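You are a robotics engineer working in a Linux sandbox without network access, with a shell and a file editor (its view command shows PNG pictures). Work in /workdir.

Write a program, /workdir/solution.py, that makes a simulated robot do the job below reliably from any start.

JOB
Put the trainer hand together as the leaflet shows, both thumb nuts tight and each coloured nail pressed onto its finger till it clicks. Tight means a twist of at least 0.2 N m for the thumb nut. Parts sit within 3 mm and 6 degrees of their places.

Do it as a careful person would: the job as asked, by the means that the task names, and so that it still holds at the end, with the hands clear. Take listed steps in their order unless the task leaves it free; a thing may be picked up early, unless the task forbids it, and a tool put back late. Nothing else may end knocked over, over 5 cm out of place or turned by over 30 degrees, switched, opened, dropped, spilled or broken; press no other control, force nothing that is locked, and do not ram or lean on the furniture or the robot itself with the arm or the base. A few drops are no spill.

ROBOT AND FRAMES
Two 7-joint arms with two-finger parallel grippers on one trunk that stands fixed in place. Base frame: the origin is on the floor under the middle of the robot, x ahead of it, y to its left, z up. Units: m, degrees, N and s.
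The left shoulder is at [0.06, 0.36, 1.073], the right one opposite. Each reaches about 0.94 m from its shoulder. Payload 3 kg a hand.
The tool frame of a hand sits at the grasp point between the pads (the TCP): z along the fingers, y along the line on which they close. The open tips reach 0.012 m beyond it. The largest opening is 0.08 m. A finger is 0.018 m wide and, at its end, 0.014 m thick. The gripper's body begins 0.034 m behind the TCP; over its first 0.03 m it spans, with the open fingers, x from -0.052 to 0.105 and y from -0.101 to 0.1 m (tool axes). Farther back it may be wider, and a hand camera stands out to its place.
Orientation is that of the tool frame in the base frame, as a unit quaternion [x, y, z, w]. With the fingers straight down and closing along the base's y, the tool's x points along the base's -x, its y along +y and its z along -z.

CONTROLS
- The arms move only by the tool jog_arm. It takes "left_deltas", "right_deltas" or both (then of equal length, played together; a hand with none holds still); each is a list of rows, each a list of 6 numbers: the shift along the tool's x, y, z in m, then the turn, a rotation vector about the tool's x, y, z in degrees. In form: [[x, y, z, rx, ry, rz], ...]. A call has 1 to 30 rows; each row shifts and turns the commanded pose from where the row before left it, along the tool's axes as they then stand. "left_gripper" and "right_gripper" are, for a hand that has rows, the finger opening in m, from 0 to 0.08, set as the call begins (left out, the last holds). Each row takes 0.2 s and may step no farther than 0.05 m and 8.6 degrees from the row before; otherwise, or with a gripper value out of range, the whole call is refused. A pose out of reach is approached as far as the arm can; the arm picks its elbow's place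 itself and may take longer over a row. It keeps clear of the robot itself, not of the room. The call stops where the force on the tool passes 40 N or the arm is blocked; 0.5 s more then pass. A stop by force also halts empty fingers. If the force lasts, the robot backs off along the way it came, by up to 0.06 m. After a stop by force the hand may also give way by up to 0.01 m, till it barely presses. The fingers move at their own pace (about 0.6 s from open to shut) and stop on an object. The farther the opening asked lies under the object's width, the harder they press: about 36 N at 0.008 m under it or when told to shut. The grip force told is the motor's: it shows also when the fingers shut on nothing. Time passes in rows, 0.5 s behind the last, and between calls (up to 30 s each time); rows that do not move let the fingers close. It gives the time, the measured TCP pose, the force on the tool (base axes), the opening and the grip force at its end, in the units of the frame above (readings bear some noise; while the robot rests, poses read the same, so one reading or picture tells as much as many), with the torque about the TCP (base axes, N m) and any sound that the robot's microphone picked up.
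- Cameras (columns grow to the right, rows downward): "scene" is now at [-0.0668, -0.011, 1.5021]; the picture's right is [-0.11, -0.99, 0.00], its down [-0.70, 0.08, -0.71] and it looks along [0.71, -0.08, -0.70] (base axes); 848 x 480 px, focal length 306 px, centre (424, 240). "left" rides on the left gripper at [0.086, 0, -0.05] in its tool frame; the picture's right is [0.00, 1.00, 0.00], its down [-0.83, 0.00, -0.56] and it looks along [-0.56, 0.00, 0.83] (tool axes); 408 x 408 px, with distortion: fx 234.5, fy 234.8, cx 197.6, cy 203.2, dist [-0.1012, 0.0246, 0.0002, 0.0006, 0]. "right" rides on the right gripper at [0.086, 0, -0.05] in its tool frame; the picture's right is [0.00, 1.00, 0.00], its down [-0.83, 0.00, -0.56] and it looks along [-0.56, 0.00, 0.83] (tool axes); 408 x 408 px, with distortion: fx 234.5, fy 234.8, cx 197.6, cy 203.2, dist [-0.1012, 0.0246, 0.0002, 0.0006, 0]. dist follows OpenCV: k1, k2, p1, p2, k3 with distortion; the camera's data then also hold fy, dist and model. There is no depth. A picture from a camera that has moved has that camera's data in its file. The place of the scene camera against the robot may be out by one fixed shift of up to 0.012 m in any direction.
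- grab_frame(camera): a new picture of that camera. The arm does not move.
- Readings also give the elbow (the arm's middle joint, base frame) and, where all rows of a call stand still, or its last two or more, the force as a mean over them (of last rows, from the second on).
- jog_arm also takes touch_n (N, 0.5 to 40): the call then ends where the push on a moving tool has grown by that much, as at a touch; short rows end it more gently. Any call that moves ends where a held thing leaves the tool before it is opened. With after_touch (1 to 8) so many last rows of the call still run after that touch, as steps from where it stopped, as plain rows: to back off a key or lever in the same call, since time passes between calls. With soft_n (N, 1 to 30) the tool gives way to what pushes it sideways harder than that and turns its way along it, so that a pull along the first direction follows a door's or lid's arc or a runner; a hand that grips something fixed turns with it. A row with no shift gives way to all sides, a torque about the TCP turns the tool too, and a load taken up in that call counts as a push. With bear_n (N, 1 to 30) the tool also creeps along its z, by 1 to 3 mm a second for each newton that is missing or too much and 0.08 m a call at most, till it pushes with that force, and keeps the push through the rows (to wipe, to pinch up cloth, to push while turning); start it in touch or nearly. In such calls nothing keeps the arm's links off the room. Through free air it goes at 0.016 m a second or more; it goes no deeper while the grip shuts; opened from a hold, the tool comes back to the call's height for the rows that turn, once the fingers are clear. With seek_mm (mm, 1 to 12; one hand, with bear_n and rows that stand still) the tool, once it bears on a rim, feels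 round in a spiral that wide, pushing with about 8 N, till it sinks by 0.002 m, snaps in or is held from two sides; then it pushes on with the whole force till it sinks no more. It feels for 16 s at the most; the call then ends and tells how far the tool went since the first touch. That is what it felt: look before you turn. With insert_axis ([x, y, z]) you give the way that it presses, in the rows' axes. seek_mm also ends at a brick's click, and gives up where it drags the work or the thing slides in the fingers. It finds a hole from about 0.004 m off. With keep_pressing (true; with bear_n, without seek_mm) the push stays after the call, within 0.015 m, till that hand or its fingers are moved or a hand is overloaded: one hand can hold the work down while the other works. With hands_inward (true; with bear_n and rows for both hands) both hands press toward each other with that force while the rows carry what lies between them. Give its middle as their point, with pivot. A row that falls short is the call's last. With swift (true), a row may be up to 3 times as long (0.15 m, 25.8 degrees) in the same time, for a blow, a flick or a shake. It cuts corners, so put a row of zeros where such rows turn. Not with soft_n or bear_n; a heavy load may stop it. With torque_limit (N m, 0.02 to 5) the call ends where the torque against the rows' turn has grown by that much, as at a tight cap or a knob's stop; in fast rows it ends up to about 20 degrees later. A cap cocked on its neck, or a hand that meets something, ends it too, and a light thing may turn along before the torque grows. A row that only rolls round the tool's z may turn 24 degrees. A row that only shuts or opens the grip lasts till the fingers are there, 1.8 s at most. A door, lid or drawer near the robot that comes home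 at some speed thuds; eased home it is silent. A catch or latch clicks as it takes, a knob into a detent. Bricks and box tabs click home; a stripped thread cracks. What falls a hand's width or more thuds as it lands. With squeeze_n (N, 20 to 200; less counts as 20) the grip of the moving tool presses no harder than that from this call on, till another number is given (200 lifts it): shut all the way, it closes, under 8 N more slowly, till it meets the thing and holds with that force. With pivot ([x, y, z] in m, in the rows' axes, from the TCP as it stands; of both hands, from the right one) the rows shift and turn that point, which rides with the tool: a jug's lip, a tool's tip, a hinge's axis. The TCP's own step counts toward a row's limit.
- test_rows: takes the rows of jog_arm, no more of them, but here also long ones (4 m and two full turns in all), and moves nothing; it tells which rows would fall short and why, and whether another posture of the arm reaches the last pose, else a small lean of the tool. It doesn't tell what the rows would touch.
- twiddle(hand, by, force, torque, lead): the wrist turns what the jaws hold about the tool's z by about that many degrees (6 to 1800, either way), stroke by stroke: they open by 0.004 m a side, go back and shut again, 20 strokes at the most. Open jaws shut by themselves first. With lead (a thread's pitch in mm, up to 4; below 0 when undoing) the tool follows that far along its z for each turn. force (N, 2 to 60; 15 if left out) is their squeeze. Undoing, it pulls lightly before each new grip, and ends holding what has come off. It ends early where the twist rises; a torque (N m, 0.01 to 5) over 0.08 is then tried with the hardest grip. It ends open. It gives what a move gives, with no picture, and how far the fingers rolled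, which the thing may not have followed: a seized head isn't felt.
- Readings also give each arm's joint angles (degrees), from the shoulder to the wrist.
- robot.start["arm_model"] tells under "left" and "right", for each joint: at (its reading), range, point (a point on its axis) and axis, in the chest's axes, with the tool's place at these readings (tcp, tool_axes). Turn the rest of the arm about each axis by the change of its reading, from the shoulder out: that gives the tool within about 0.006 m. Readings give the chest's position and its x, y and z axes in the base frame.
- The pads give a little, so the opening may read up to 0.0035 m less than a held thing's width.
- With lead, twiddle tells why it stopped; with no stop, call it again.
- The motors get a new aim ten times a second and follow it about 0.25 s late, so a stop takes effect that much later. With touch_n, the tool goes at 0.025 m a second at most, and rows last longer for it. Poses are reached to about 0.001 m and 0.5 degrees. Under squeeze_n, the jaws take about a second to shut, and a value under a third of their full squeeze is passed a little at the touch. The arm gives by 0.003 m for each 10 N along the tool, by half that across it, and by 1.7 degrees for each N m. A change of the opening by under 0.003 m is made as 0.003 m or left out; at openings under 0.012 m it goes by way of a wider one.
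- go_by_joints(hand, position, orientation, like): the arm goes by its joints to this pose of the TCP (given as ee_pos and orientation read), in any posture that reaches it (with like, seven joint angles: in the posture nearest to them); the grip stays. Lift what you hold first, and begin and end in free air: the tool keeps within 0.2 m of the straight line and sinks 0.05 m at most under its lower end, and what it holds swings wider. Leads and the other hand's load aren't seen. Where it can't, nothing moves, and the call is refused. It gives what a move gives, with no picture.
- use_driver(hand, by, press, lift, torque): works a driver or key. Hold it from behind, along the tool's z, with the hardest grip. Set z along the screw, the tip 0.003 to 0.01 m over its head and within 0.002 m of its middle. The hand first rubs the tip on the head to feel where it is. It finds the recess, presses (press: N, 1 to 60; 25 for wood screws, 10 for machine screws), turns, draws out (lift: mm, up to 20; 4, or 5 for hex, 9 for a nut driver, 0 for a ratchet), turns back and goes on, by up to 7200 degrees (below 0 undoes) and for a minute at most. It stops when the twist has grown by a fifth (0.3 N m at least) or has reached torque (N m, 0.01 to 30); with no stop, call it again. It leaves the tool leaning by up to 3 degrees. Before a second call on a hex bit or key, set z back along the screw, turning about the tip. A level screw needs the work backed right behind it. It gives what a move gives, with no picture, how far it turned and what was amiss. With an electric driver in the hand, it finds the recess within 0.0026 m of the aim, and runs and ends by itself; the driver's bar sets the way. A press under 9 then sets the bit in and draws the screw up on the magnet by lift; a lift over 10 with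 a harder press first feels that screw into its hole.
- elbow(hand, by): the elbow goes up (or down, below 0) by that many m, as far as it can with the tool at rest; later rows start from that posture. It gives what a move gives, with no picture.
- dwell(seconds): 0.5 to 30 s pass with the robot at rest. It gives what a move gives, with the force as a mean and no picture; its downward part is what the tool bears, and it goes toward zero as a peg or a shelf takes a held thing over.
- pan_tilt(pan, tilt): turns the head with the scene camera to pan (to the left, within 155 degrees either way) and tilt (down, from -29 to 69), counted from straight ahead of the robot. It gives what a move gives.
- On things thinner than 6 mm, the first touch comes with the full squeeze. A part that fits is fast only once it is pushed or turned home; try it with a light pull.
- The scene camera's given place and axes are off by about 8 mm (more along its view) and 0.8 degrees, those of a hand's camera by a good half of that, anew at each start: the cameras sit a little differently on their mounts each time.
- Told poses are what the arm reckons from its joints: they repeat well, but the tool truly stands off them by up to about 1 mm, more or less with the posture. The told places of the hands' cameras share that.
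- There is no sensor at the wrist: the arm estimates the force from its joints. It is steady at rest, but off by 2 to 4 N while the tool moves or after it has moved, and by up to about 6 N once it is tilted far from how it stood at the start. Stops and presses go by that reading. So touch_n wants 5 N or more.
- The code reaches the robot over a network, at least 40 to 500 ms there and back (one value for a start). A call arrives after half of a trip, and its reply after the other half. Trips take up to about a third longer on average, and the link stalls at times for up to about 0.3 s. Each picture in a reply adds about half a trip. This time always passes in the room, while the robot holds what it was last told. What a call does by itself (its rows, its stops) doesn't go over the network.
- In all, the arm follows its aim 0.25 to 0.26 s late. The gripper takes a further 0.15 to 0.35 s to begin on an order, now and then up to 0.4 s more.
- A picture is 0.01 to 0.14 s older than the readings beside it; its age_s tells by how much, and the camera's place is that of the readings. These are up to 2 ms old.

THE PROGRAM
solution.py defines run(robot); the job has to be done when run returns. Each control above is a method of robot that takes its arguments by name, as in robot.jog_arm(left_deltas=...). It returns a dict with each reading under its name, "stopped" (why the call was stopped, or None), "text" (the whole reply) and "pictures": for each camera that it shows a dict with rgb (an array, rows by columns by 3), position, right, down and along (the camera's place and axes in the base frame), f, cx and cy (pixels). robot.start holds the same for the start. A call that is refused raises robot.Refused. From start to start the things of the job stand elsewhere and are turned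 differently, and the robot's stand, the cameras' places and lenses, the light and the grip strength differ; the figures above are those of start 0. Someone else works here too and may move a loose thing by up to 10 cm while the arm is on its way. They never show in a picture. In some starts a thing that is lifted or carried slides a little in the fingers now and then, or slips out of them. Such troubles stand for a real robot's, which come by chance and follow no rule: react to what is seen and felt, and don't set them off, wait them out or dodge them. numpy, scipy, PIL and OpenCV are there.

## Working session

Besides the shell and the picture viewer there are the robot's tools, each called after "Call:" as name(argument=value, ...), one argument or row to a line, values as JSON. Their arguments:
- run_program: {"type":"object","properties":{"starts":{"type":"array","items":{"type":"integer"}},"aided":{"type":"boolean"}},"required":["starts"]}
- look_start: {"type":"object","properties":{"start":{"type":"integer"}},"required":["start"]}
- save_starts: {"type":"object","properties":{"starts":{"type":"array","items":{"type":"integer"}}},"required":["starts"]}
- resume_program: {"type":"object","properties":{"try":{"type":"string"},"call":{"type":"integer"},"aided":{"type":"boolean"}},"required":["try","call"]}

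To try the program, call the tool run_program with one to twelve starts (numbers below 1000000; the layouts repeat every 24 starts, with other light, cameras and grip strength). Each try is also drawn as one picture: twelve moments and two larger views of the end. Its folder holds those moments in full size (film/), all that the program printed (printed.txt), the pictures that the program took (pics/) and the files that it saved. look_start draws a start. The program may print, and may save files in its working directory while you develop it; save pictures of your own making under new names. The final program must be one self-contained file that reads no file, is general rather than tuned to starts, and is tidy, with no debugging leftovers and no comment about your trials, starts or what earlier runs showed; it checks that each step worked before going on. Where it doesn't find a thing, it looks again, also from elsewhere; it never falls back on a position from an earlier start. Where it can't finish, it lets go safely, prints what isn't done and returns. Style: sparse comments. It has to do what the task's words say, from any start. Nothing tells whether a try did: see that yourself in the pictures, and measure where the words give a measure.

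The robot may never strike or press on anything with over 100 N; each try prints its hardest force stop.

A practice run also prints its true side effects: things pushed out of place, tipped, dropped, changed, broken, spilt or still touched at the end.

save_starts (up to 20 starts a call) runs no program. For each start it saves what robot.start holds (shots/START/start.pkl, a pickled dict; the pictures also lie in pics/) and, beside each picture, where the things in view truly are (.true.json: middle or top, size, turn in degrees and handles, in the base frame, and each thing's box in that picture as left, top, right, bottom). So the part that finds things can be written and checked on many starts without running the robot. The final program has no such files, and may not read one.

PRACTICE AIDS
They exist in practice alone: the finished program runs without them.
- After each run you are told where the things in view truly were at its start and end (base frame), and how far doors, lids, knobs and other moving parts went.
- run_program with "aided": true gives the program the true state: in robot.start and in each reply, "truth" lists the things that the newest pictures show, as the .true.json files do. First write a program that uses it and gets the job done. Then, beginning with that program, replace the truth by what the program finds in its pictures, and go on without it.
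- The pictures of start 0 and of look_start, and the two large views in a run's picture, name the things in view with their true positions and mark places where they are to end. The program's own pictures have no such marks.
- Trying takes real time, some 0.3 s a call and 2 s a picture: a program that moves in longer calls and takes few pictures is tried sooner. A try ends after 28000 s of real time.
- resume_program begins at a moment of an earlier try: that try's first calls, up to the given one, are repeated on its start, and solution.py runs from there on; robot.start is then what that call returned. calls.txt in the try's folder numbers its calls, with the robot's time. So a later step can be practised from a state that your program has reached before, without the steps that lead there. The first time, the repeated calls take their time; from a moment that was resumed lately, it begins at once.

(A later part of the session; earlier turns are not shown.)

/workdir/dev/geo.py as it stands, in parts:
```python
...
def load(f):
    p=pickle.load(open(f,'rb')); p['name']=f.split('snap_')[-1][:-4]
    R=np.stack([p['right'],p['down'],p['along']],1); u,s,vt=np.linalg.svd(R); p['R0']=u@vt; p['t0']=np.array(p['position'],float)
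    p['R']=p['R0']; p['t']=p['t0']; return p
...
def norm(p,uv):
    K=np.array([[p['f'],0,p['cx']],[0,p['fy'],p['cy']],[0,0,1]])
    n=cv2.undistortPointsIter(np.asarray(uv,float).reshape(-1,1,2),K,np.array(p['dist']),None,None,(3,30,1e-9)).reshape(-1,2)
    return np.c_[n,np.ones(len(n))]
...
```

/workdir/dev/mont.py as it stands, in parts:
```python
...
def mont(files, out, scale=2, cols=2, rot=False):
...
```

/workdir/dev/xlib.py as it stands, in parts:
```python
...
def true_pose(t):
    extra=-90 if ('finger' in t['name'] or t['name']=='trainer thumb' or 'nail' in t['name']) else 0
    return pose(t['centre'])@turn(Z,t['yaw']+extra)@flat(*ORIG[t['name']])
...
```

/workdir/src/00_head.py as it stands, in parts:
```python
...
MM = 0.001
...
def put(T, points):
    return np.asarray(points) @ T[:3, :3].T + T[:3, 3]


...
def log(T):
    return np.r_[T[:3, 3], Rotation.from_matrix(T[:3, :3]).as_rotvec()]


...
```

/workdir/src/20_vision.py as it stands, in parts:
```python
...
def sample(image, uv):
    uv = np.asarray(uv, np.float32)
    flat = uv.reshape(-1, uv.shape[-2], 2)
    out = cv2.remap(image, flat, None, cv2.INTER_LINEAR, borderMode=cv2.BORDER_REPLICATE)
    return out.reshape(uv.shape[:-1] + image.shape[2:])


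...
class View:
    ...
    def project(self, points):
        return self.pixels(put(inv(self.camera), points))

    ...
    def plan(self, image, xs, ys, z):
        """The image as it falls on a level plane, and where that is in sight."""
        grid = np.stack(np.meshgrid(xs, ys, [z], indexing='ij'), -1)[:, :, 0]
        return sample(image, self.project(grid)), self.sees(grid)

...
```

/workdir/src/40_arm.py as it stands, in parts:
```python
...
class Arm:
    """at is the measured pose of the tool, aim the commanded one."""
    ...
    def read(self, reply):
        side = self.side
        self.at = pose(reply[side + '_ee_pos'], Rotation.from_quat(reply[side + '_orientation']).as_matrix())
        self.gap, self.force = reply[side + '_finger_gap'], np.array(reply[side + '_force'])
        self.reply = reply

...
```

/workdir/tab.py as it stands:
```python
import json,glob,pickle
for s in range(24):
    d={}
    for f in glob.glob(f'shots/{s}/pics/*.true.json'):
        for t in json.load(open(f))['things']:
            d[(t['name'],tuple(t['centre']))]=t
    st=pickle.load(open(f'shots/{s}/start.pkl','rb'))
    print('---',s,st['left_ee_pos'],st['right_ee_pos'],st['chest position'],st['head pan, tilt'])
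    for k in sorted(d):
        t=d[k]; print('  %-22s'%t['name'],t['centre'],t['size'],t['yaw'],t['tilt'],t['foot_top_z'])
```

```bash
cd /workdir; python3 tab.py | head -120; cat dev/mont.py; ls runs; python3 -c "
import pickle
d=pickle.load(open('runs/017_start2/survey.pkl','rb'))
for t in d['start']['truth']: print(t)
print(d['start'].keys())
"
```

```text
--- 0 [0.5511, 0.1332, 1.0441] [0.4526, -0.2747, 1.047] [-0.0001, 0.0001, 1.073] [-6.5, 44.4]
  hand cushion           [0.88, 0.118, 0.76] [0.056, 0.11, 0.01] -90.0 0 [0.755, 0.765]
  purple trainer nail    [0.679, -0.33, 0.763] [0.016, 0.03, 0.006] -89.0 0 [0.76, 0.766]
  red trainer nail       [0.68, -0.43, 0.763] [0.016, 0.03, 0.006] -89.0 0 [0.76, 0.766]
  teal trainer nail      [0.678, -0.23, 0.763] [0.016, 0.03, 0.006] -89.0 0 [0.76, 0.766]
  thumb nut              [0.724, 0.145, 0.755] [0.026, 0.026, 0.014] -45.0 0 [0.748, 0.762]
  thumb nut              [0.789, 0.288, 0.755] [0.026, 0.026, 0.014] 94.0 0 [0.748, 0.762]
  trainer hand back      [0.878, 0.308, 0.76] [0.096, 0.113, 0.011] -90.0 0 [0.755, 0.766]
  trainer hand base      [0.79, -0.049, 0.777] [0.2, 0.22, 0.074] -101.0 0 [0.74, 0.814]
  trainer long finger    [0.788, -0.278, 0.763] [0.018, 0.103, 0.015] -89.0 0 [0.755, 0.77]
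  trainer medium finger  [0.789, -0.428, 0.763] [0.018, 0.089, 0.015] -89.0 0 [0.755, 0.77]
  trainer medium finger  [0.831, -0.223, 0.76] [0.018, 0.089, 0.015] -110.0 6 [0.748, 0.772]
  trainer palm           [0.878, 0.207, 0.766] [0.096, 0.113, 0.022] -90.0 0 [0.755, 0.776]
  trainer short finger   [0.787, -0.328, 0.762] [0.018, 0.073, 0.015] -89.0 0 [0.755, 0.77]
  trainer thumb          [0.788, -0.378, 0.762] [0.021, 0.075, 0.015] -89.0 0 [0.755, 0.77]
  wrist cuff             [0.715, 0.314, 0.755] [0.06, 0.028, 0.021] 169.0 8 [0.74, 0.769]
  yellow trainer nail    [0.678, -0.28, 0.763] [0.016, 0.03, 0.006] -89.0 0 [0.76, 0.766]
--- 1 [0.6784, 0.1445, 1.0189] [0.5889, -0.2862, 1.0355] [-0.0001, 0.0, 1.0731] [4.1, 42.8]
  hand cushion           [0.83, 0.218, 0.76] [0.056, 0.11, 0.01] -90.0 0 [0.755, 0.765]
  purple trainer nail    [0.703, -0.277, 0.763] [0.016, 0.03, 0.006] -86.0 0 [0.76, 0.766]
  red trainer nail       [0.709, -0.377, 0.763] [0.016, 0.03, 0.006] -86.0 0 [0.76, 0.766]
  teal trainer nail      [0.697, -0.178, 0.763] [0.016, 0.03, 0.006] -86.0 0 [0.76, 0.766]
  thumb nut              [0.675, 0.465, 0.749] [0.026, 0.026, 0.014] 34.0 13 [0.738, 0.76]
  thumb nut              [0.713, 0.294, 0.755] [0.026, 0.026, 0.014] 84.0 0 [0.748, 0.762]
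  trainer hand back      [0.828, 0.408, 0.76] [0.096, 0.113, 0.011] -90.0 0 [0.755, 0.766]
  trainer hand base      [0.738, 0.029, 0.777] [0.2, 0.22, 0.074] -70.0 0 [0.74, 0.814]
  trainer long finger    [0.809, -0.22, 0.763] [0.018, 0.103, 0.015] -86.0 0 [0.755, 0.77]
  trainer medium finger  [0.818, -0.37, 0.763] [0.018, 0.089, 0.015] -86.0 0 [0.755, 0.77]
  trainer medium finger  [0.877, -0.295, 0.756] [0.018, 0.089, 0.015] 11.0 0 [0.748, 0.763]
  trainer palm           [0.828, 0.307, 0.766] [0.096, 0.113, 0.022] -90.0 0 [0.755, 0.776]
  trainer short finger   [0.811, -0.27, 0.762] [0.018, 0.073, 0.015] -86.0 0 [0.755, 0.77]
  trainer thumb          [0.814, -0.32, 0.762] [0.021, 0.075, 0.015] -86.0 0 [0.755, 0.77]
  wrist cuff             [0.716, 0.373, 0.758] [0.06, 0.028, 0.021] 81.0 0 [0.748, 0.769]
  yellow trainer nail    [0.7, -0.227, 0.763] [0.016, 0.03, 0.006] -86.0 0 [0.76, 0.766]
--- 2 [0.5288, 0.1108, 1.0878] [0.4806, -0.325, 1.0357] [-0.0001, 0.0, 1.0729] [-3.7, 44.2]
  hand cushion           [0.827, 0.192, 0.76] [0.056, 0.11, 0.01] -93.0 0 [0.755, 0.765]
  purple trainer nail    [0.701, -0.31, 0.763] [0.016, 0.03, 0.006] -90.0 0 [0.76, 0.766]
  red trainer nail       [0.701, -0.41, 0.763] [0.016, 0.03, 0.006] -90.0 0 [0.76, 0.766]
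  teal trainer nail      [0.701, -0.21, 0.763] [0.016, 0.03, 0.006] -90.0 0 [0.76, 0.766]
  thumb nut              [0.713, 0.205, 0.755] [0.026, 0.026, 0.014] 0.0 0 [0.748, 0.762]
  thumb nut              [0.717, 0.267, 0.755] [0.026, 0.026, 0.014] 34.0 0 [0.748, 0.762]
  trainer hand back      [0.835, 0.382, 0.76] [0.096, 0.113, 0.011] -93.0 0 [0.755, 0.766]
  trainer hand base      [0.768, -0.022, 0.777] [0.2, 0.22, 0.074] -92.0 0 [0.74, 0.814]
  trainer long finger    [0.811, -0.26, 0.763] [0.018, 0.103, 0.015] -90.0 0 [0.755, 0.77]
  trainer medium finger  [0.638, -0.36, 0.748] [0.018, 0.089, 0.015] -5.0 0 [0.74, 0.755]
  trainer medium finger  [0.777, -0.152, 0.749] [0.018, 0.089, 0.015] 178.0 90 [0.74, 0.758]
  trainer palm           [0.83, 0.281, 0.766] [0.096, 0.113, 0.022] -93.0 0 [0.755, 0.776]
  trainer short finger   [0.809, -0.31, 0.762] [0.018, 0.073, 0.015] -90.0 0 [0.755, 0.77]
  trainer thumb          [0.81, -0.36, 0.762] [0.021, 0.075, 0.015] -90.0 0 [0.755, 0.77]
  wrist cuff             [0.659, 0.373, 0.755] [0.06, 0.028, 0.021] 127.0 8 [0.74, 0.769]
  yellow trainer nail    [0.701, -0.26, 0.763] [0.016, 0.03, 0.006] -90.0 0 [0.76, 0.766]
--- 3 [0.6207, 0.1756, 1.0289] [0.527, -0.4385, 1.0471] [-0.0001, 0.0002, 1.0731] [-2.8, 41.9]
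  hand cushion           [0.808, 0.113, 0.76] [0.056, 0.11, 0.01] -85.0 0 [0.755, 0.765]
  purple trainer nail    [0.701, -0.36, 0.763] [0.016, 0.03, 0.006] -90.0 0 [0.76, 0.766]
  red trainer nail       [0.701, -0.46, 0.763] [0.016, 0.03, 0.006] -90.0 0 [0.76, 0.766]
  teal trainer nail      [0.701, -0.26, 0.763] [0.016, 0.03, 0.006] -90.0 0 [0.76, 0.766]
  thumb nut              [0.652, 0.209, 0.755] [0.026, 0.026, 0.014] -172.0 0 [0.748, 0.762]
  thumb nut              [0.675, 0.16, 0.755] [0.026, 0.026, 0.014] -49.0 0 [0.748, 0.762]
  trainer hand back      [0.79, 0.303, 0.76] [0.096, 0.113, 0.011] -85.0 0 [0.755, 0.766]
  trainer hand base      [0.785, -0.062, 0.777] [0.2, 0.22, 0.074] -89.0 0 [0.74, 0.814]
  trainer long finger    [0.811, -0.31, 0.763] [0.018, 0.103, 0.015] -90.0 0 [0.755, 0.77]
  trainer medium finger  [0.644, -0.395, 0.749] [0.018, 0.089, 0.015] -85.0 90 [0.74, 0.758]
  trainer medium finger  [0.803, -0.249, 0.763] [0.018, 0.089, 0.015] -119.0 0 [0.755, 0.77]
  trainer palm           [0.799, 0.202, 0.766] [0.096, 0.113, 0.022] -85.0 0 [0.755, 0.776]
  trainer short finger   [0.809, -0.36, 0.762] [0.018, 0.073, 0.015] -90.0 0 [0.755, 0.77]
  trainer thumb          [0.81, -0.41, 0.762] [0.021, 0.075, 0.015] -90.0 0 [0.755, 0.77]
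  wrist cuff             [0.668, 0.307, 0.758] [0.06, 0.028, 0.021] 61.0 0 [0.748, 0.769]
  yellow trainer nail    [0.701, -0.31, 0.763] [0.016, 0.03, 0.006] -90.0 0 [0.76, 0.766]
--- 4 [0.4808, 0.0652, 0.9992] [0.5235, -0.3876, 1.0168] [0.0001, -0.0, 1.0732] [-3.2, 42.5]
  hand cushion           [0.812, 0.105, 0.76] [0.056, 0.11, 0.01] -95.0 0 [0.755, 0.765]
  purple trainer nail    [0.708, -0.362, 0.763] [0.016, 0.03, 0.006] -91.0 0 [0.76, 0.766]
  red trainer nail       [0.706, -0.462, 0.763] [0.016, 0.03, 0.006] -91.0 0 [0.76, 0.766]
  teal trainer nail      [0.71, -0.262, 0.763] [0.016, 0.03, 0.006] -91.0 0 [0.76, 0.766]
  thumb nut              [0.686, 0.244, 0.755] [0.026, 0.026, 0.014] -8.0 0 [0.748, 0.762]
  thumb nut              [0.72, 0.159, 0.755] [0.026, 0.026, 0.014] -9.0 0 [0.748, 0.762]
  trainer hand back      [0.828, 0.295, 0.76] [0.096, 0.113, 0.011] -95.0 0 [0.755, 0.766]
  trainer hand base      [0.766, -0.093, 0.777] [0.2, 0.22, 0.074] -91.0 0 [0.74, 0.814]
  trainer long finger    [0.818, -0.314, 0.763] [0.018, 0.103, 0.015] -91.0 0 [0.755, 0.77]
  trainer medium finger  [0.814, -0.464, 0.763] [0.018, 0.089, 0.015] -91.0 0 [0.755, 0.77]
  trainer medium finger  [0.815, -0.266, 0.763] [0.018, 0.089, 0.015] 69.0 0 [0.755, 0.77]
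  trainer palm           [0.819, 0.194, 0.766] [0.096, 0.113, 0.022] -95.0 0 [0.755, 0.776]
  trainer short finger   [0.816, -0.364, 0.762] [0.018, 0.073, 0.015] -91.0 0 [0.755, 0.77]
  trainer thumb          [0.815, -0.414, 0.762] [0.021, 0.075, 0.015] -91.0 0 [0.755, 0.77]
  wrist cuff             [0.674, 0.359, 0.755] [0.06, 0.028, 0.021] 75.0 8 [0.74, 0.769]
  yellow trainer nail    [0.709, -0.312, 0.763] [0.016, 0.03, 0.006] -91.0 0 [0.76, 0.766]
--- 5 [0.6403, 0.2022, 1.0253] [0.3157, -0.6932, 1.0096] [0.0001, 0.0, 1.073] [0.8, 42.7]
  blue trainer nail      [0.713, -0.367, 0.763] [0.016, 0.03, 0.006] -89.0 0 [0.76, 0.766]
  hand cushion           [0.839, 0.196, 0.76] [0.056, 0.11, 0.01] -86.0 0 [0.755, 0.765]
  purple trainer nail    [0.713, -0.317, 0.763] [0.016, 0.03, 0.006] -89.0 0 [0.76, 0.766]
  teal trainer nail      [0.712, -0.217, 0.763] [0.016, 0.03, 0.006] -89.0 0 [0.76, 0.766]
  thumb nut              [0.677, 0.259, 0.755] [0.026, 0.026, 0.014] -152.0 0 [0.748, 0.762]
  thumb nut              [0.73, 0.285, 0.755] [0.026, 0.026, 0.014] 157.0 0 [0.748, 0.762]
  trainer hand back      [0.823, 0.386, 0.76] [0.096, 0.113, 0.011] -86.0 0 [0.755, 0.766]
  trainer hand base      [0.734, -0.016, 0.777] [0.2, 0.22, 0.074] -71.0 0 [0.74, 0.814]
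  trainer long finger    [0.822, -0.266, 0.763] [0.018, 0.103, 0.015] -89.0 0 [0.755, 0.77]
  trainer medium finger  [0.644, -0.366, 0.748] [0.018, 0.089, 0.015] 177.0 0 [0.74, 0.755]
  trainer medium finger  [0.903, -0.334, 0.756] [0.018, 0.089, 0.015] -154.0 0 [0.748, 0.763]
  trainer palm           [0.831, 0.285, 0.766] [0.096, 0.113, 0.022] -86.0 0 [0.755, 0.776]
  trainer short finger   [0.82, -0.341, 0.763] [0.018, 0.073, 0.015] 88.0 0 [0.755, 0.77]
  trainer thumb          [0.798, -0.416, 0.761] [0.021, 0.075, 0.015] -26.0 18 [0.746, 0.776]
  wrist cuff             [0.681, 0.379, 0.758] [0.06, 0.028, 0.021] 91.0 0 [0.748, 0.769]
  yellow trainer nail    [0.712, -0.267, 0.763] [0.016, 0.03, 0.006] -89.0 0 [0.76, 0.766]
--- 6 [0.5306, 0.0926, 1.0448] [0.5007, -0.361, 1.0227] [0.0001, -0.0001, 1.0729] [-2.8, 42.4]
  hand cushion           [0.837, 0.165, 0.76] [0.056, 0.11, 0.01] -87.0 0 [0.755, 0.765]
  purple trainer nail    [0.701, -0.31, 0.763] [0.016, 0.03, 0.006] -90.0 0 [0.76, 0.766]
  red trainer nail       [0.701, -0.41, 0.763] [0.016, 0.03, 0.006] -90.0 0 [0.76, 0.766]
  teal trainer nail      [0.701, -0.21, 0.763] [0.016, 0.03, 0.006] -90.0 0 [0.76, 0.766]
  thumb nut              [0.66, 0.248, 0.749] [0.026, 0.026, 0.014] -176.0 14 [0.739, 0.759]
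  thumb nut              [0.708, 0.288, 0.755] [0.026, 0.026, 0.014] 151.0 0 [0.748, 0.762]
  trainer hand back      [0.825, 0.355, 0.76] [0.096, 0.113, 0.011] -87.0 0 [0.755, 0.766]
  trainer hand base      [0.768, -0.025, 0.777] [0.2, 0.22, 0.074] -82.0 0 [0.74, 0.814]
  trainer long finger    [0.797, -0.256, 0.763] [0.018, 0.103, 0.015] 104.0 0 [0.755, 0.77]
  trainer medium finger  [0.796, -0.416, 0.763] [0.018, 0.089, 0.015] -81.0 0 [0.755, 0.77]
  trainer medium finger  [0.81, -0.21, 0.763] [0.018, 0.089, 0.015] -90.0 0 [0.755, 0.77]
  trainer palm           [0.83, 0.254, 0.766] [0.096, 0.113, 0.022] -87.0 0 [0.755, 0.776]
  trainer short finger   [0.758, -0.33, 0.756] [0.018, 0.073, 0.015] 166.0 0 [0.748, 0.763]
  trainer thumb          [0.639, -0.411, 0.748] [0.021, 0.075, 0.015] 144.0 0 [0.74, 0.755]
  wrist cuff             [0.653, 0.334, 0.755] [0.06, 0.028, 0.021] -2.0 8 [0.74, 0.769]
  yellow trainer nail    [0.701, -0.26, 0.763] [0.016, 0.03, 0.006] -90.0 0 [0.76, 0.766]
--- 7 [0.4797, 0.0736, 1.0419] [0.4423, -0.2625, 1.0796] [-0.0, 0.0001, 1.0731] [0.8, 43.5]
import sys, cv2, numpy as np
def mont(files, out, scale=2, cols=2, rot=False):
    ims=[]
    for f in files:
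        im=cv2.imread(f) if isinstance(f,str) else f
        if rot: im=im[::-1,::-1]
        im=cv2.resize(im,None,fx=scale,fy=scale,interpolation=cv2.INTER_CUBIC)
        if isinstance(f,str): cv2.putText(im,f.split('/')[-1],(5,18),0,0.55,(0,255,255),1,cv2.LINE_AA)
        ims.append(im)
    H=max(i.shape[0] for i in ims); W=max(i.shape[1] for i in ims)
    rows=(len(ims)+cols-1)//cols
    o=np.zeros((rows*H,cols*W,3),np.uint8)
    for k,i in enumerate(ims): o[k//cols*H:k//cols*H+i.shape[0],k%cols*W:k%cols*W+i.shape[1]]=i
    cv2.imwrite(out,o)
if __name__=='__main__':
    mont(sys.argv[5:],sys.argv[1],float(sys.argv[2]),int(sys.argv[3]),bool(int(sys.argv[4])))
002_start1
004_start0
005_start0
006_start0
007_start0
008_start0
009_start13
010_start13
011_start13
011_start37
012_start13
013_start13
014_start13
015_start13
016_start13
017_start0
017_start10
017_start14
017_start16
017_start17
017_start19
017_start2
017_start23
017_start3
017_start5
017_start7
017_start8
{'name': 'trainer hand base', 'centre': [0.768, -0.022, 0.777], 'size': [0.2, 0.22, 0.074], 'yaw': -92.0, 'tilt': 0, 'foot_top_z': [0.74, 0.814]}
{'name': 'hand cushion', 'centre': [0.827, 0.192, 0.76], 'size': [0.056, 0.11, 0.01], 'yaw': -93.0, 'tilt': 0, 'foot_top_z': [0.755, 0.765]}
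{'name': 'trainer palm', 'centre': [0.83, 0.281, 0.766], 'size': [0.096, 0.113, 0.022], 'yaw': -93.0, 'tilt': 0, 'foot_top_z': [0.755, 0.776]}
{'name': 'trainer hand back', 'centre': [0.835, 0.382, 0.76], 'size': [0.096, 0.113, 0.011], 'yaw': -93.0, 'tilt': 0, 'foot_top_z': [0.755, 0.766]}
{'name': 'wrist cuff', 'centre': [0.659, 0.373, 0.755], 'size': [0.06, 0.028, 0.021], 'yaw': 127.0, 'tilt': 8, 'foot_top_z': [0.74, 0.769]}
{'name': 'trainer thumb', 'centre': [0.81, -0.36, 0.762], 'size': [0.021, 0.075, 0.015], 'yaw': -90.0, 'tilt': 0, 'foot_top_z': [0.755, 0.77]}
{'name': 'trainer medium finger', 'centre': [0.777, -0.152, 0.749], 'size': [0.018, 0.089, 0.015], 'yaw': 178.0, 'tilt': 90, 'foot_top_z': [0.74, 0.758]}
{'name': 'trainer long finger', 'centre': [0.811, -0.26, 0.763], 'size': [0.018, 0.103, 0.015], 'yaw': -90.0, 'tilt': 0, 'foot_top_z': [0.755, 0.77]}
{'name': 'trainer medium finger', 'centre': [0.638, -0.36, 0.748], 'size': [0.018, 0.089, 0.015], 'yaw': -5.0, 'tilt': 0, 'foot_top_z': [0.74, 0.755]}
{'name': 'trainer short finger', 'centre': [0.809, -0.31, 0.762], 'size': [0.018, 0.073, 0.015], 'yaw': -90.0, 'tilt': 0, 'foot_top_z': [0.755, 0.77]}
{'name': 'thumb nut', 'centre': [0.717, 0.267, 0.755], 'size': [0.026, 0.026, 0.014], 'yaw': 34.0, 'tilt': 0, 'foot_top_z': [0.748, 0.762]}
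{'name': 'thumb nut', 'centre': [0.713, 0.205, 0.755], 'size': [0.026, 0.026, 0.014], 'yaw': 0.0, 'tilt': 0, 'foot_top_z': [0.748, 0.762]}
{'name': 'purple trainer nail', 'centre': [0.701, -0.31, 0.763], 'size': [0.016, 0.03, 0.006], 'yaw': -90.0, 'tilt': 0, 'foot_top_z': [0.76, 0.766]}
{'name': 'red trainer nail', 'centre': [0.701, -0.41, 0.763], 'size': [0.016, 0.03, 0.006], 'yaw': -90.0, 'tilt': 0, 'foot_top_z': [0.76, 0.766]}
{'name': 'teal trainer nail', 'centre': [0.701, -0.21, 0.763], 'size': [0.016, 0.03, 0.006], 'yaw': -90.0, 'tilt': 0, 'foot_top_z': [0.76, 0.766]}
{'name': 'yellow trainer nail', 'centre': [0.701, -0.26, 0.763], 'size': [0.016, 0.03, 0.006], 'yaw': -90.0, 'tilt': 0, 'foot_top_z': [0.76, 0.766]}
dict_keys(['stopped', 'time_s', 'left_ee_pos', 'left_orientation', 'left_force', 'left_ft_torque', 'left_finger_gap', 'left_grasp_force', 'left_joint angles', 'left_elbow', 'right_ee_pos', 'right_orientation', 'right_force', 'right_ft_torque', 'right_finger_gap', 'right_grasp_force', 'right_joint angles', 'right_elbow', 'chest position', 'chest axes', 'head pan, tilt', 'truth', 'pictures', 'arm_model'])Traceback (most recent call last):
  File "/workdir/tab.py", line 10, in <module>
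    t=d[k]; print('  %-22s'%t['name'],t['centre'],t['size'],t['yaw'],t['tilt'],t['foot_top_z'])
            ~~~~~^^^^^^^^^^^^^^^^^^^^^^^^^^^^^^^^^^^^^^^^^^^^^^^^^^^^^^^^^^^^^^^^^^^^^^^^^^^^^^
BrokenPipeError: [Errno 32] Broken pipe
```

View /workdir/start0/pics/000_scene.png

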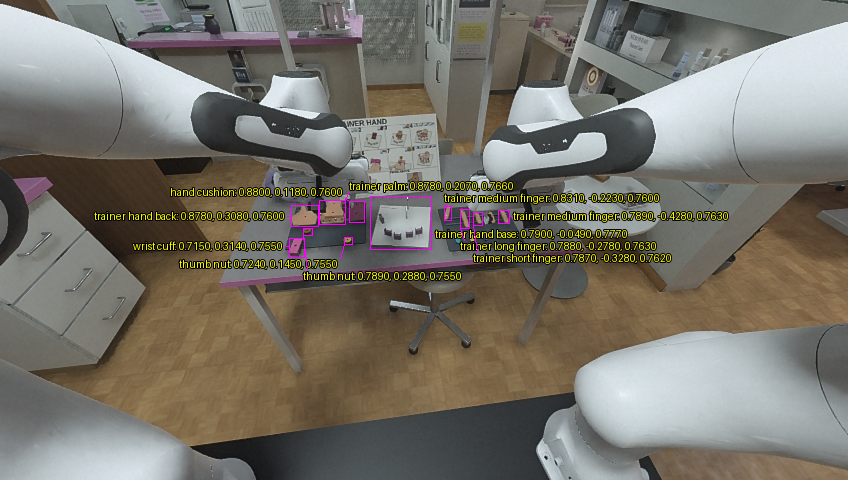

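```bash
cd /workdir; mkdir -p tmp; cat > dev/off.py <<'EOF'
import pickle, glob, sys, time
src=''.join(open(f).read() for f in sorted(glob.glob('/workdir/src/*.py')))
exec(compile(src,'src','exec'))
exec(open('/workdir/dev/xlib.py').read())
sys.path.insert(0,'/workdir/dev')
from mont import mont
STARTS=[0,2,3,5,7,8,10,14,16,17,19,23]
class FakeRobot:
    def __init__(s,start): s.start=start
def load(n):
    d=pickle.load(open(f'/workdir/runs/017_start{n}/survey.pkl','rb'))
    r=FakeRobot(d['start']); arms={s:Arm(r,s) for s in ('left','right')}
    views={(side,tag):View(arms[side].eye,p,gap) for side,tag,p,gap,tr in d['rec']}
    truth={}
    for side,tag,p,gap,tr in d['rec']:
        for t in tr: truth[(t['name'],round(t['centre'][0],2),round(t['centre'][1],2))]=t
    return d,arms,views,list(truth.values())
EOF
python3 - <<'EOF'
exec(open('/workdir/dev/off.py').read())
d,arms,views,truth=load(5)
print(list(views)); print(len(truth))
mont([v.raw[...,::-1] for v in views.values()],'/workdir/tmp/a.png',1,4,True)
EOF
cat runs/017_start16/calls.txt | cut -c1-220 | tail -30; ls runs/017_start16
```

```text
[('left', 'A'), ('left', 'D'), ('left', 'B'), ('left', 'C'), ('left', 'c-130'), ('left', 'c-65'), ('left', 'c0'), ('left', 'c55'), ('right', 'A'), ('right', 'D'), ('right', 'B'), ('right', 'C'), ('right', 'c-130'), ('right', 'c-65'), ('right', 'c0'), ('right', 'c55')]
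22
16 18.5 s jog_arm
17 18.6 s grab_frame
18 20.8 s jog_arm
19 22.0 s jog_arm
20 23.7 s jog_arm
21 24.8 s jog_arm
22 26.0 s jog_arm
23 28.2 s jog_arm
24 30.8 s jog_arm
25 30.9 s grab_frame
26 32.6 s jog_arm
27 32.7 s grab_frame
28 34.5 s jog_arm
29 34.5 s grab_frame
30 36.7 s jog_arm
31 36.8 s grab_frame
32 39.2 s jog_arm
33 39.2 s grab_frame
34 41.6 s jog_arm
35 41.6 s grab_frame
36 44.0 s jog_arm
37 44.1 s grab_frame
38 46.1 s jog_arm
39 46.2 s grab_frame
40 48.8 s jog_arm
41 50.1 s jog_arm
42 51.7 s jog_arm
43 52.8 s jog_arm
44 54.0 s jog_arm
45 55.3 s jog_arm
calls.txt
film
film.png
pics
printed.txt
solution.py
survey.pkl
```

View /workdir/tmp/a.png

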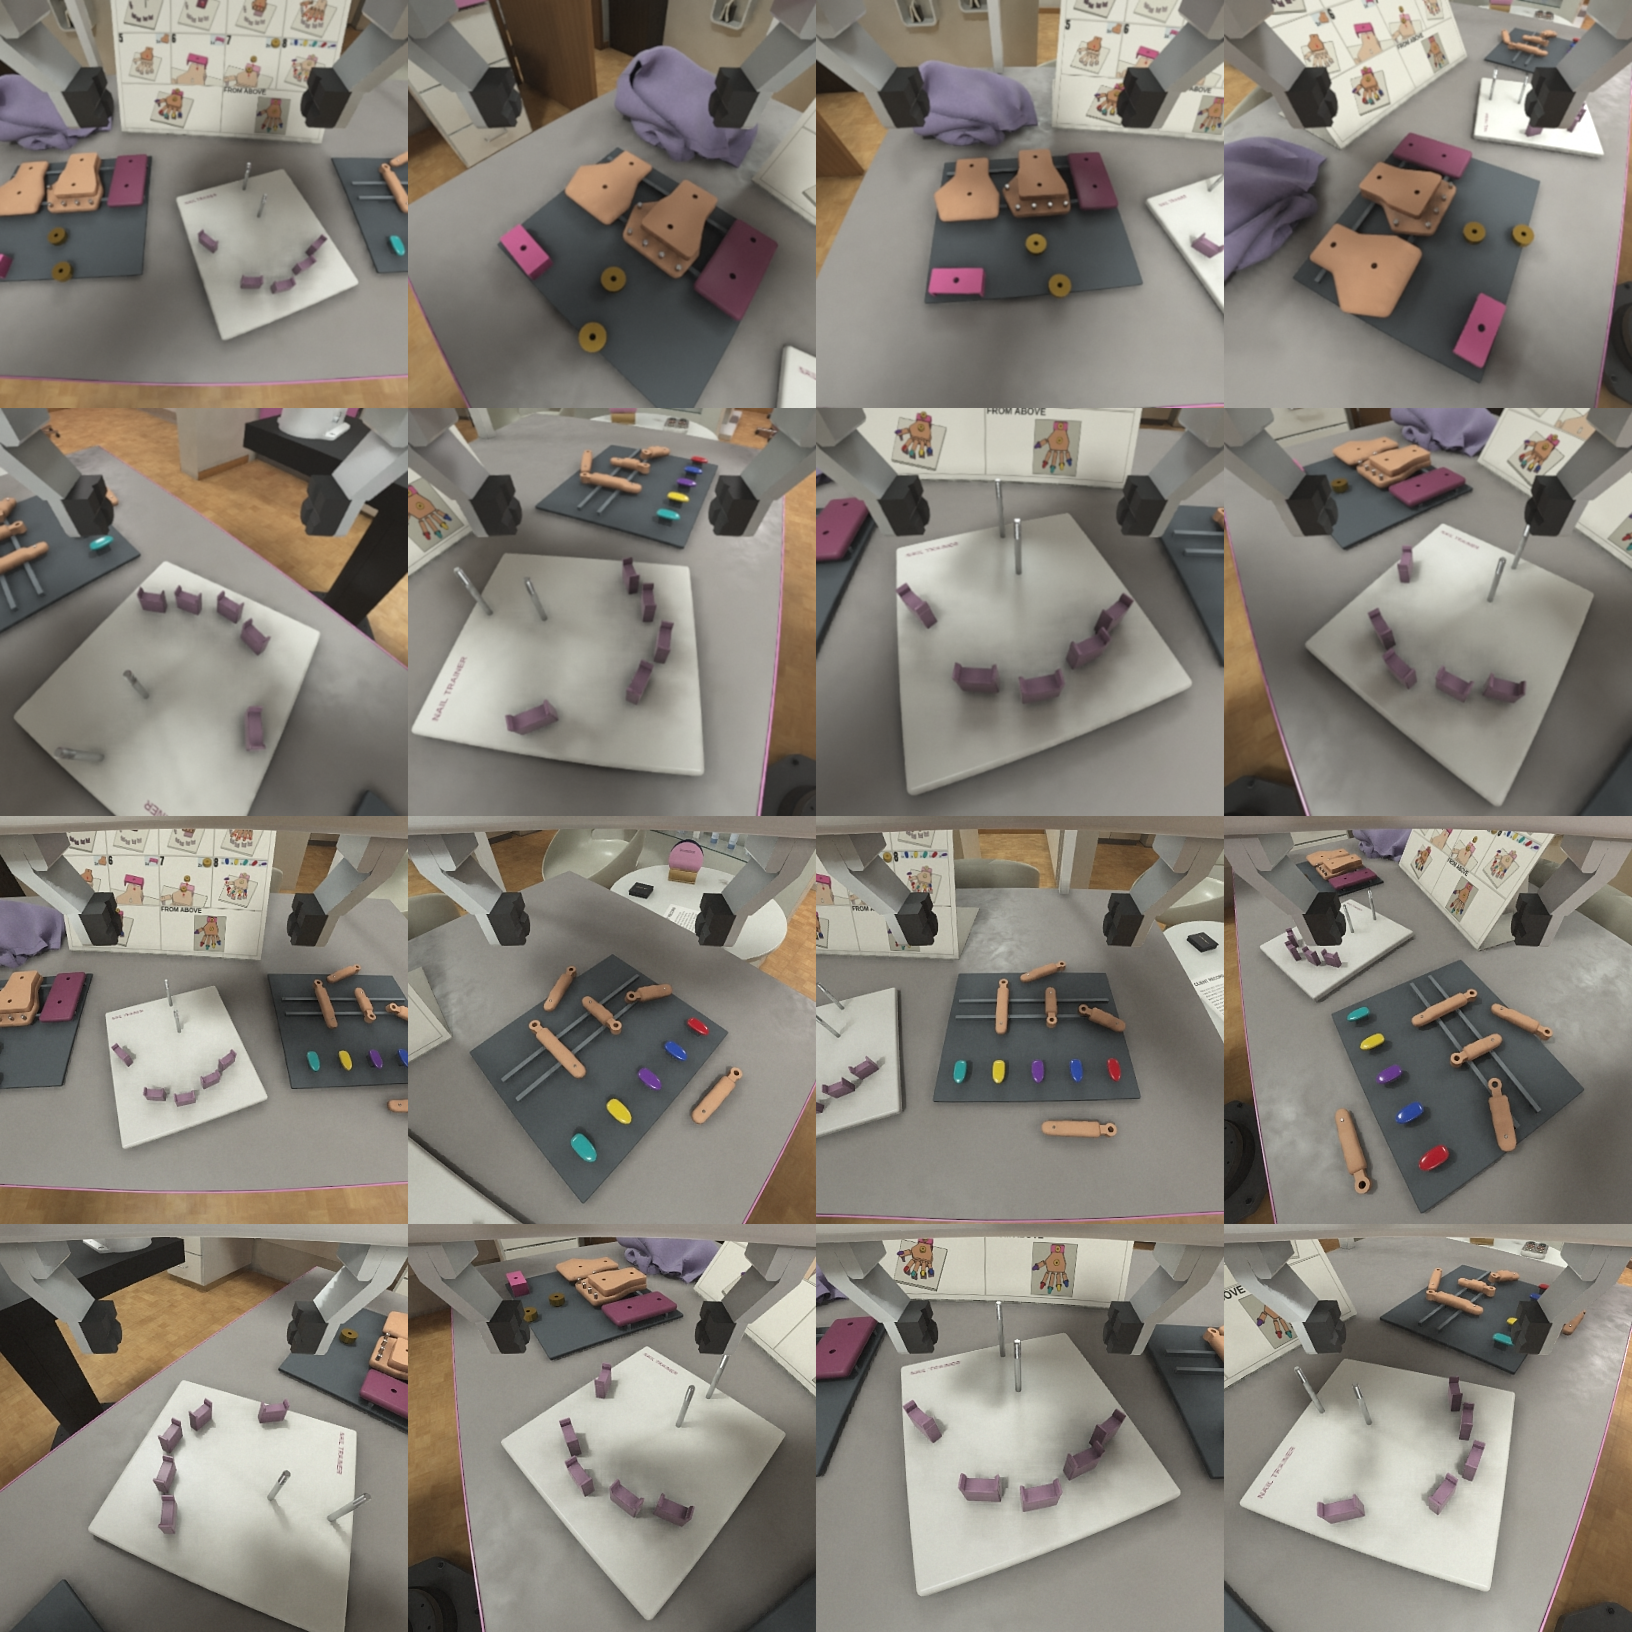

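```bash
cd /workdir; cat runs/017_start16/printed.txt | tail -12 | cut -c1-600; python3 tab.py 2>/dev/null | grep -A18 -- '--- 16'
```

```text
{'left': (605, 130, [np.float64(0.7525), np.float64(0.7524)], np.float64(0.3), np.float64(7.1)), 'right': (605, -400, [np.float64(0.7523), np.float64(0.7522)], np.float64(-1.2), np.float64(6.3))}
--- 16 [0.5115, 0.1177, 1.073] [0.5145, -0.2699, 1.0235] [0.0001, -0.0003, 1.0732] [-0.2, 43.4]
  hand cushion           [0.83, 0.161, 0.76] [0.056, 0.11, 0.01] -92.0 0 [0.755, 0.765]
  purple trainer nail    [0.701, -0.31, 0.763] [0.016, 0.03, 0.006] -90.0 0 [0.76, 0.766]
  red trainer nail       [0.701, -0.41, 0.763] [0.016, 0.03, 0.006] -90.0 0 [0.76, 0.766]
  teal trainer nail      [0.701, -0.21, 0.763] [0.016, 0.03, 0.006] -90.0 0 [0.76, 0.766]
  thumb nut              [0.666, 0.398, 0.75] [0.026, 0.026, 0.014] 154.0 37 [0.734, 0.766]
  thumb nut              [0.675, 0.227, 0.755] [0.026, 0.026, 0.014] 48.0 0 [0.748, 0.762]
  trainer hand back      [0.835, 0.351, 0.76] [0.096, 0.113, 0.011] -92.0 0 [0.755, 0.766]
  trainer hand base      [0.748, -0.017, 0.777] [0.2, 0.22, 0.074] -95.0 0 [0.74, 0.814]
  trainer long finger    [0.811, -0.26, 0.763] [0.018, 0.103, 0.015] -90.0 0 [0.755, 0.77]
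  trainer medium finger  [0.728, -0.138, 0.747] [0.018, 0.089, 0.015] -94.0 179 [0.739, 0.755]
  trainer medium finger  [0.81, -0.41, 0.763] [0.018, 0.089, 0.015] -90.0 0 [0.755, 0.77]
  trainer palm           [0.831, 0.25, 0.766] [0.096, 0.113, 0.022] -92.0 0 [0.755, 0.776]
  trainer short finger   [0.638, -0.259, 0.752] [0.018, 0.073, 0.015] 124.0 8 [0.739, 0.764]
  trainer thumb          [0.831, -0.347, 0.762] [0.021, 0.075, 0.015] -86.0 0 [0.755, 0.77]
  wrist cuff             [0.659, 0.278, 0.755] [0.06, 0.028, 0.021] 7.0 8 [0.74, 0.769]
  yellow trainer nail    [0.701, -0.26, 0.763] [0.016, 0.03, 0.006] -90.0 0 [0.76, 0.766]
--- 17 [0.5605, 0.2368, 1.0499] [0.6022, -0.3036, 1.0345] [0.0001, -0.0, 1.0728] [0.5, 43.2]
  hand cushion           [0.834, 0.286, 0.76] [0.056, 0.11, 0.01] -82.0 0 [0.755, 0.765]
```

View /workdir/runs/017_start16/film.png

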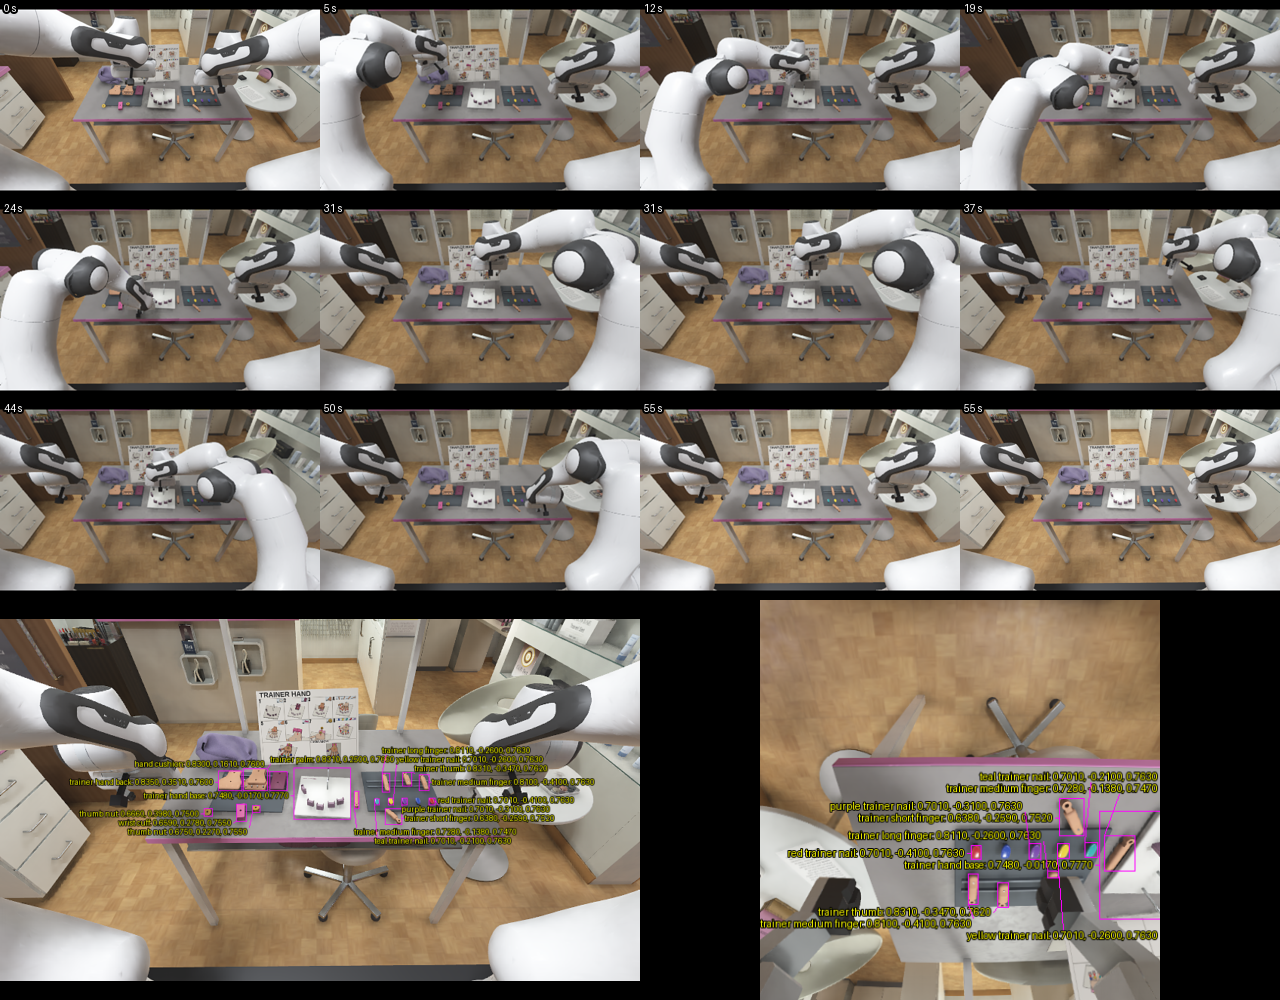

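```bash
cd /workdir; cat dev/c1.py; python3 - <<'EOF'
exec(open('/workdir/dev/off.py').read())
for n in STARTS:
    d,arms,views,truth=load(n)
    B=true_pose([t for t in truth if t['name']=='trainer hand base'][0])
    out=[]
    for side in ('left','right'):
        v=views[side,'A']
        pts=put(B,np.c_[np.random.uniform(-90,70,200),np.random.uniform(-40,-5,200),np.full(200,14)]*MM)
        c=np.median(sample(v.rgb,v.project(pts[None]))[0],0)
        xs=np.arange(.58,.95,.004); ys=np.arange(-.3,.3,.004)
        im,ok=v.plan(v.rgb,xs,ys,.74); p=im[ok]; q=np.log(p+5); uv=np.c_[q[:,0]-q[:,1],q[:,2]-q[:,1]]
        g=np.median(uv,0)
        for r in (.15,.08,.05,.04): g=np.median(uv[np.linalg.norm(uv-g,axis=1)<r],0)
        out+=[np.round(c),np.round(np.log(c[[0,2]]/c[1]),3),np.round(g,3)]
    print(n,*out)
EOF
```

```text
from geo import *
import collections
S=collections.defaultdict(list)
for s in range(24):
    d=pickle.load(open(f'../shots/{s}/start.pkl','rb'))
    th={}
    for f in glob.glob(f'../shots/{s}/pics/*.true.json'):
        for t in json.load(open(f))['things']: th[(t['name'],tuple(t['centre']))]=t
    for h in ('left','right'):
        p=d['pictures'][h]; p['R']=np.stack([p['right'],p['down'],p['along']],1); p['t']=p['position']
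        im=cv2.GaussianBlur(p['rgb'].astype('f4'),(0,0),0.7)+2
        X,Y=np.meshgrid(np.arange(.6,.9,.005),np.arange(-.5,.5,.005)); uv=proj(p,np.stack([X,Y,X*0+.74],-1).reshape(-1,3))
        ok=(uv>0).all(1)&(uv[:,0]<407)&(uv[:,1]<260); c=im[uv[ok,1].astype(int),uv[ok,0].astype(int)]
        if len(c)<500: continue
        c=c[c.sum(1)>np.percentile(c.sum(1),40)]; w=np.exp(np.median(np.log(c/c[:,1:2]),0)); L=np.median(c[:,1])
        S['white'].append([np.log(w[0]),np.log(w[2]),L])
        def add(n,P):
            u,v=np.round(proj(p,np.array(P))).astype(int)
            if 0<=u<408 and 0<=v<400 and not (v>260 and (u<120 or u>280)):
                q=im[v,u]/w; S[n].append([np.log(q[0]/q[1]),np.log(q[2]/q[1]),q.mean()/L])
        for t in th.values():
            c=np.array(t['centre']); n=t['name']; R=Rot.from_euler('z',t['yaw'],degrees=True).as_matrix()
            if 'base' in n:
                add('base',c+[0,0,-.025]); add('cradle',c+R@[-.008,-.078,-.012])
            elif 'nut' in n: add(n,c+[-.007,0,.007])
            elif 'cuff' in n: add(n,c+R@[0.015,0,.008])
            elif 'nail' in n:
                add(n,c+[0,0,.002])
                if 'purple' in n: add('blue',c+R@[.05,0,.002]); add('board',c+R@[.025,0.03,-.015])
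            else: add(n.replace('medium','').replace('long','').replace('short',''),c+[0,0,.005])
for n,a in S.items():
    a=np.array(a); an=np.degrees(np.arctan2(a[:,1],a[:,0])); m=np.hypot(a[:,0],a[:,1]); an=(an+90)%360-90
    f=lambda x,k=2:np.round(np.percentile(x,[3,15,50,85,97]),k)
    print('%-20s'%n,len(a),'ang',f(an,0),'mag',f(m),'L',f(a[:,2]))
print(np.round(np.array(S['white']),2).T)
0 [120. 120. 113.] [ 0.002 -0.058] [ 0.006 -0.036] [167. 171. 167.] [-0.024 -0.026] [-0.014 -0.017]
2 [194. 181. 171.] [ 0.072 -0.055] [ 0.076 -0.033] [205. 205. 202.] [-0.    -0.015] [ 0.015 -0.008]
3 [158. 151. 140.] [ 0.049 -0.072] [ 0.048 -0.046] [162. 165. 164.] [-0.021 -0.006] [-0.015  0.005]
5 [162. 160. 150.] [ 0.011 -0.067] [ 0.021 -0.052] [216. 217. 206.] [-0.004 -0.051] [ 0.019 -0.057]
7 [141. 145. 138.] [-0.025 -0.046] [-0.008 -0.033] [208. 208. 200.] [ 0.001 -0.04 ] [ 0.022 -0.04 ]
8 [137. 127. 115.] [ 0.075 -0.103] [ 0.082 -0.09 ] [218. 223. 217.] [-0.021 -0.026] [ 0.001 -0.029]
10 [148. 156. 155.] [-0.053 -0.009] [-0.058  0.02 ] [246. 248. 243.] [-0.007 -0.02 ] [-0.001 -0.018]
14 [199. 198. 198.] [ 0.005 -0.003] [0.025 0.004] [175. 173. 162.] [ 0.01  -0.067] [ 0.017 -0.045]
16 [173. 174. 169.] [-0.005 -0.029] [ 0.007 -0.018] [255. 255. 255.] [-0. -0.] [ 0.043 -0.013]
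17 [209. 207. 200.] [ 0.01  -0.035] [ 0.033 -0.027] [213. 209. 199.] [ 0.017 -0.049] [ 0.042 -0.054]
19 [145. 156. 155.] [-0.07  -0.005] [-0.057  0.017] [221. 226. 222.] [-0.023 -0.018] [-0.007 -0.014]
23 [126. 126. 118.] [-0.    -0.071] [ 0.007 -0.046] [196. 192. 184.] [ 0.023 -0.042] [ 0.046 -0.044]
```

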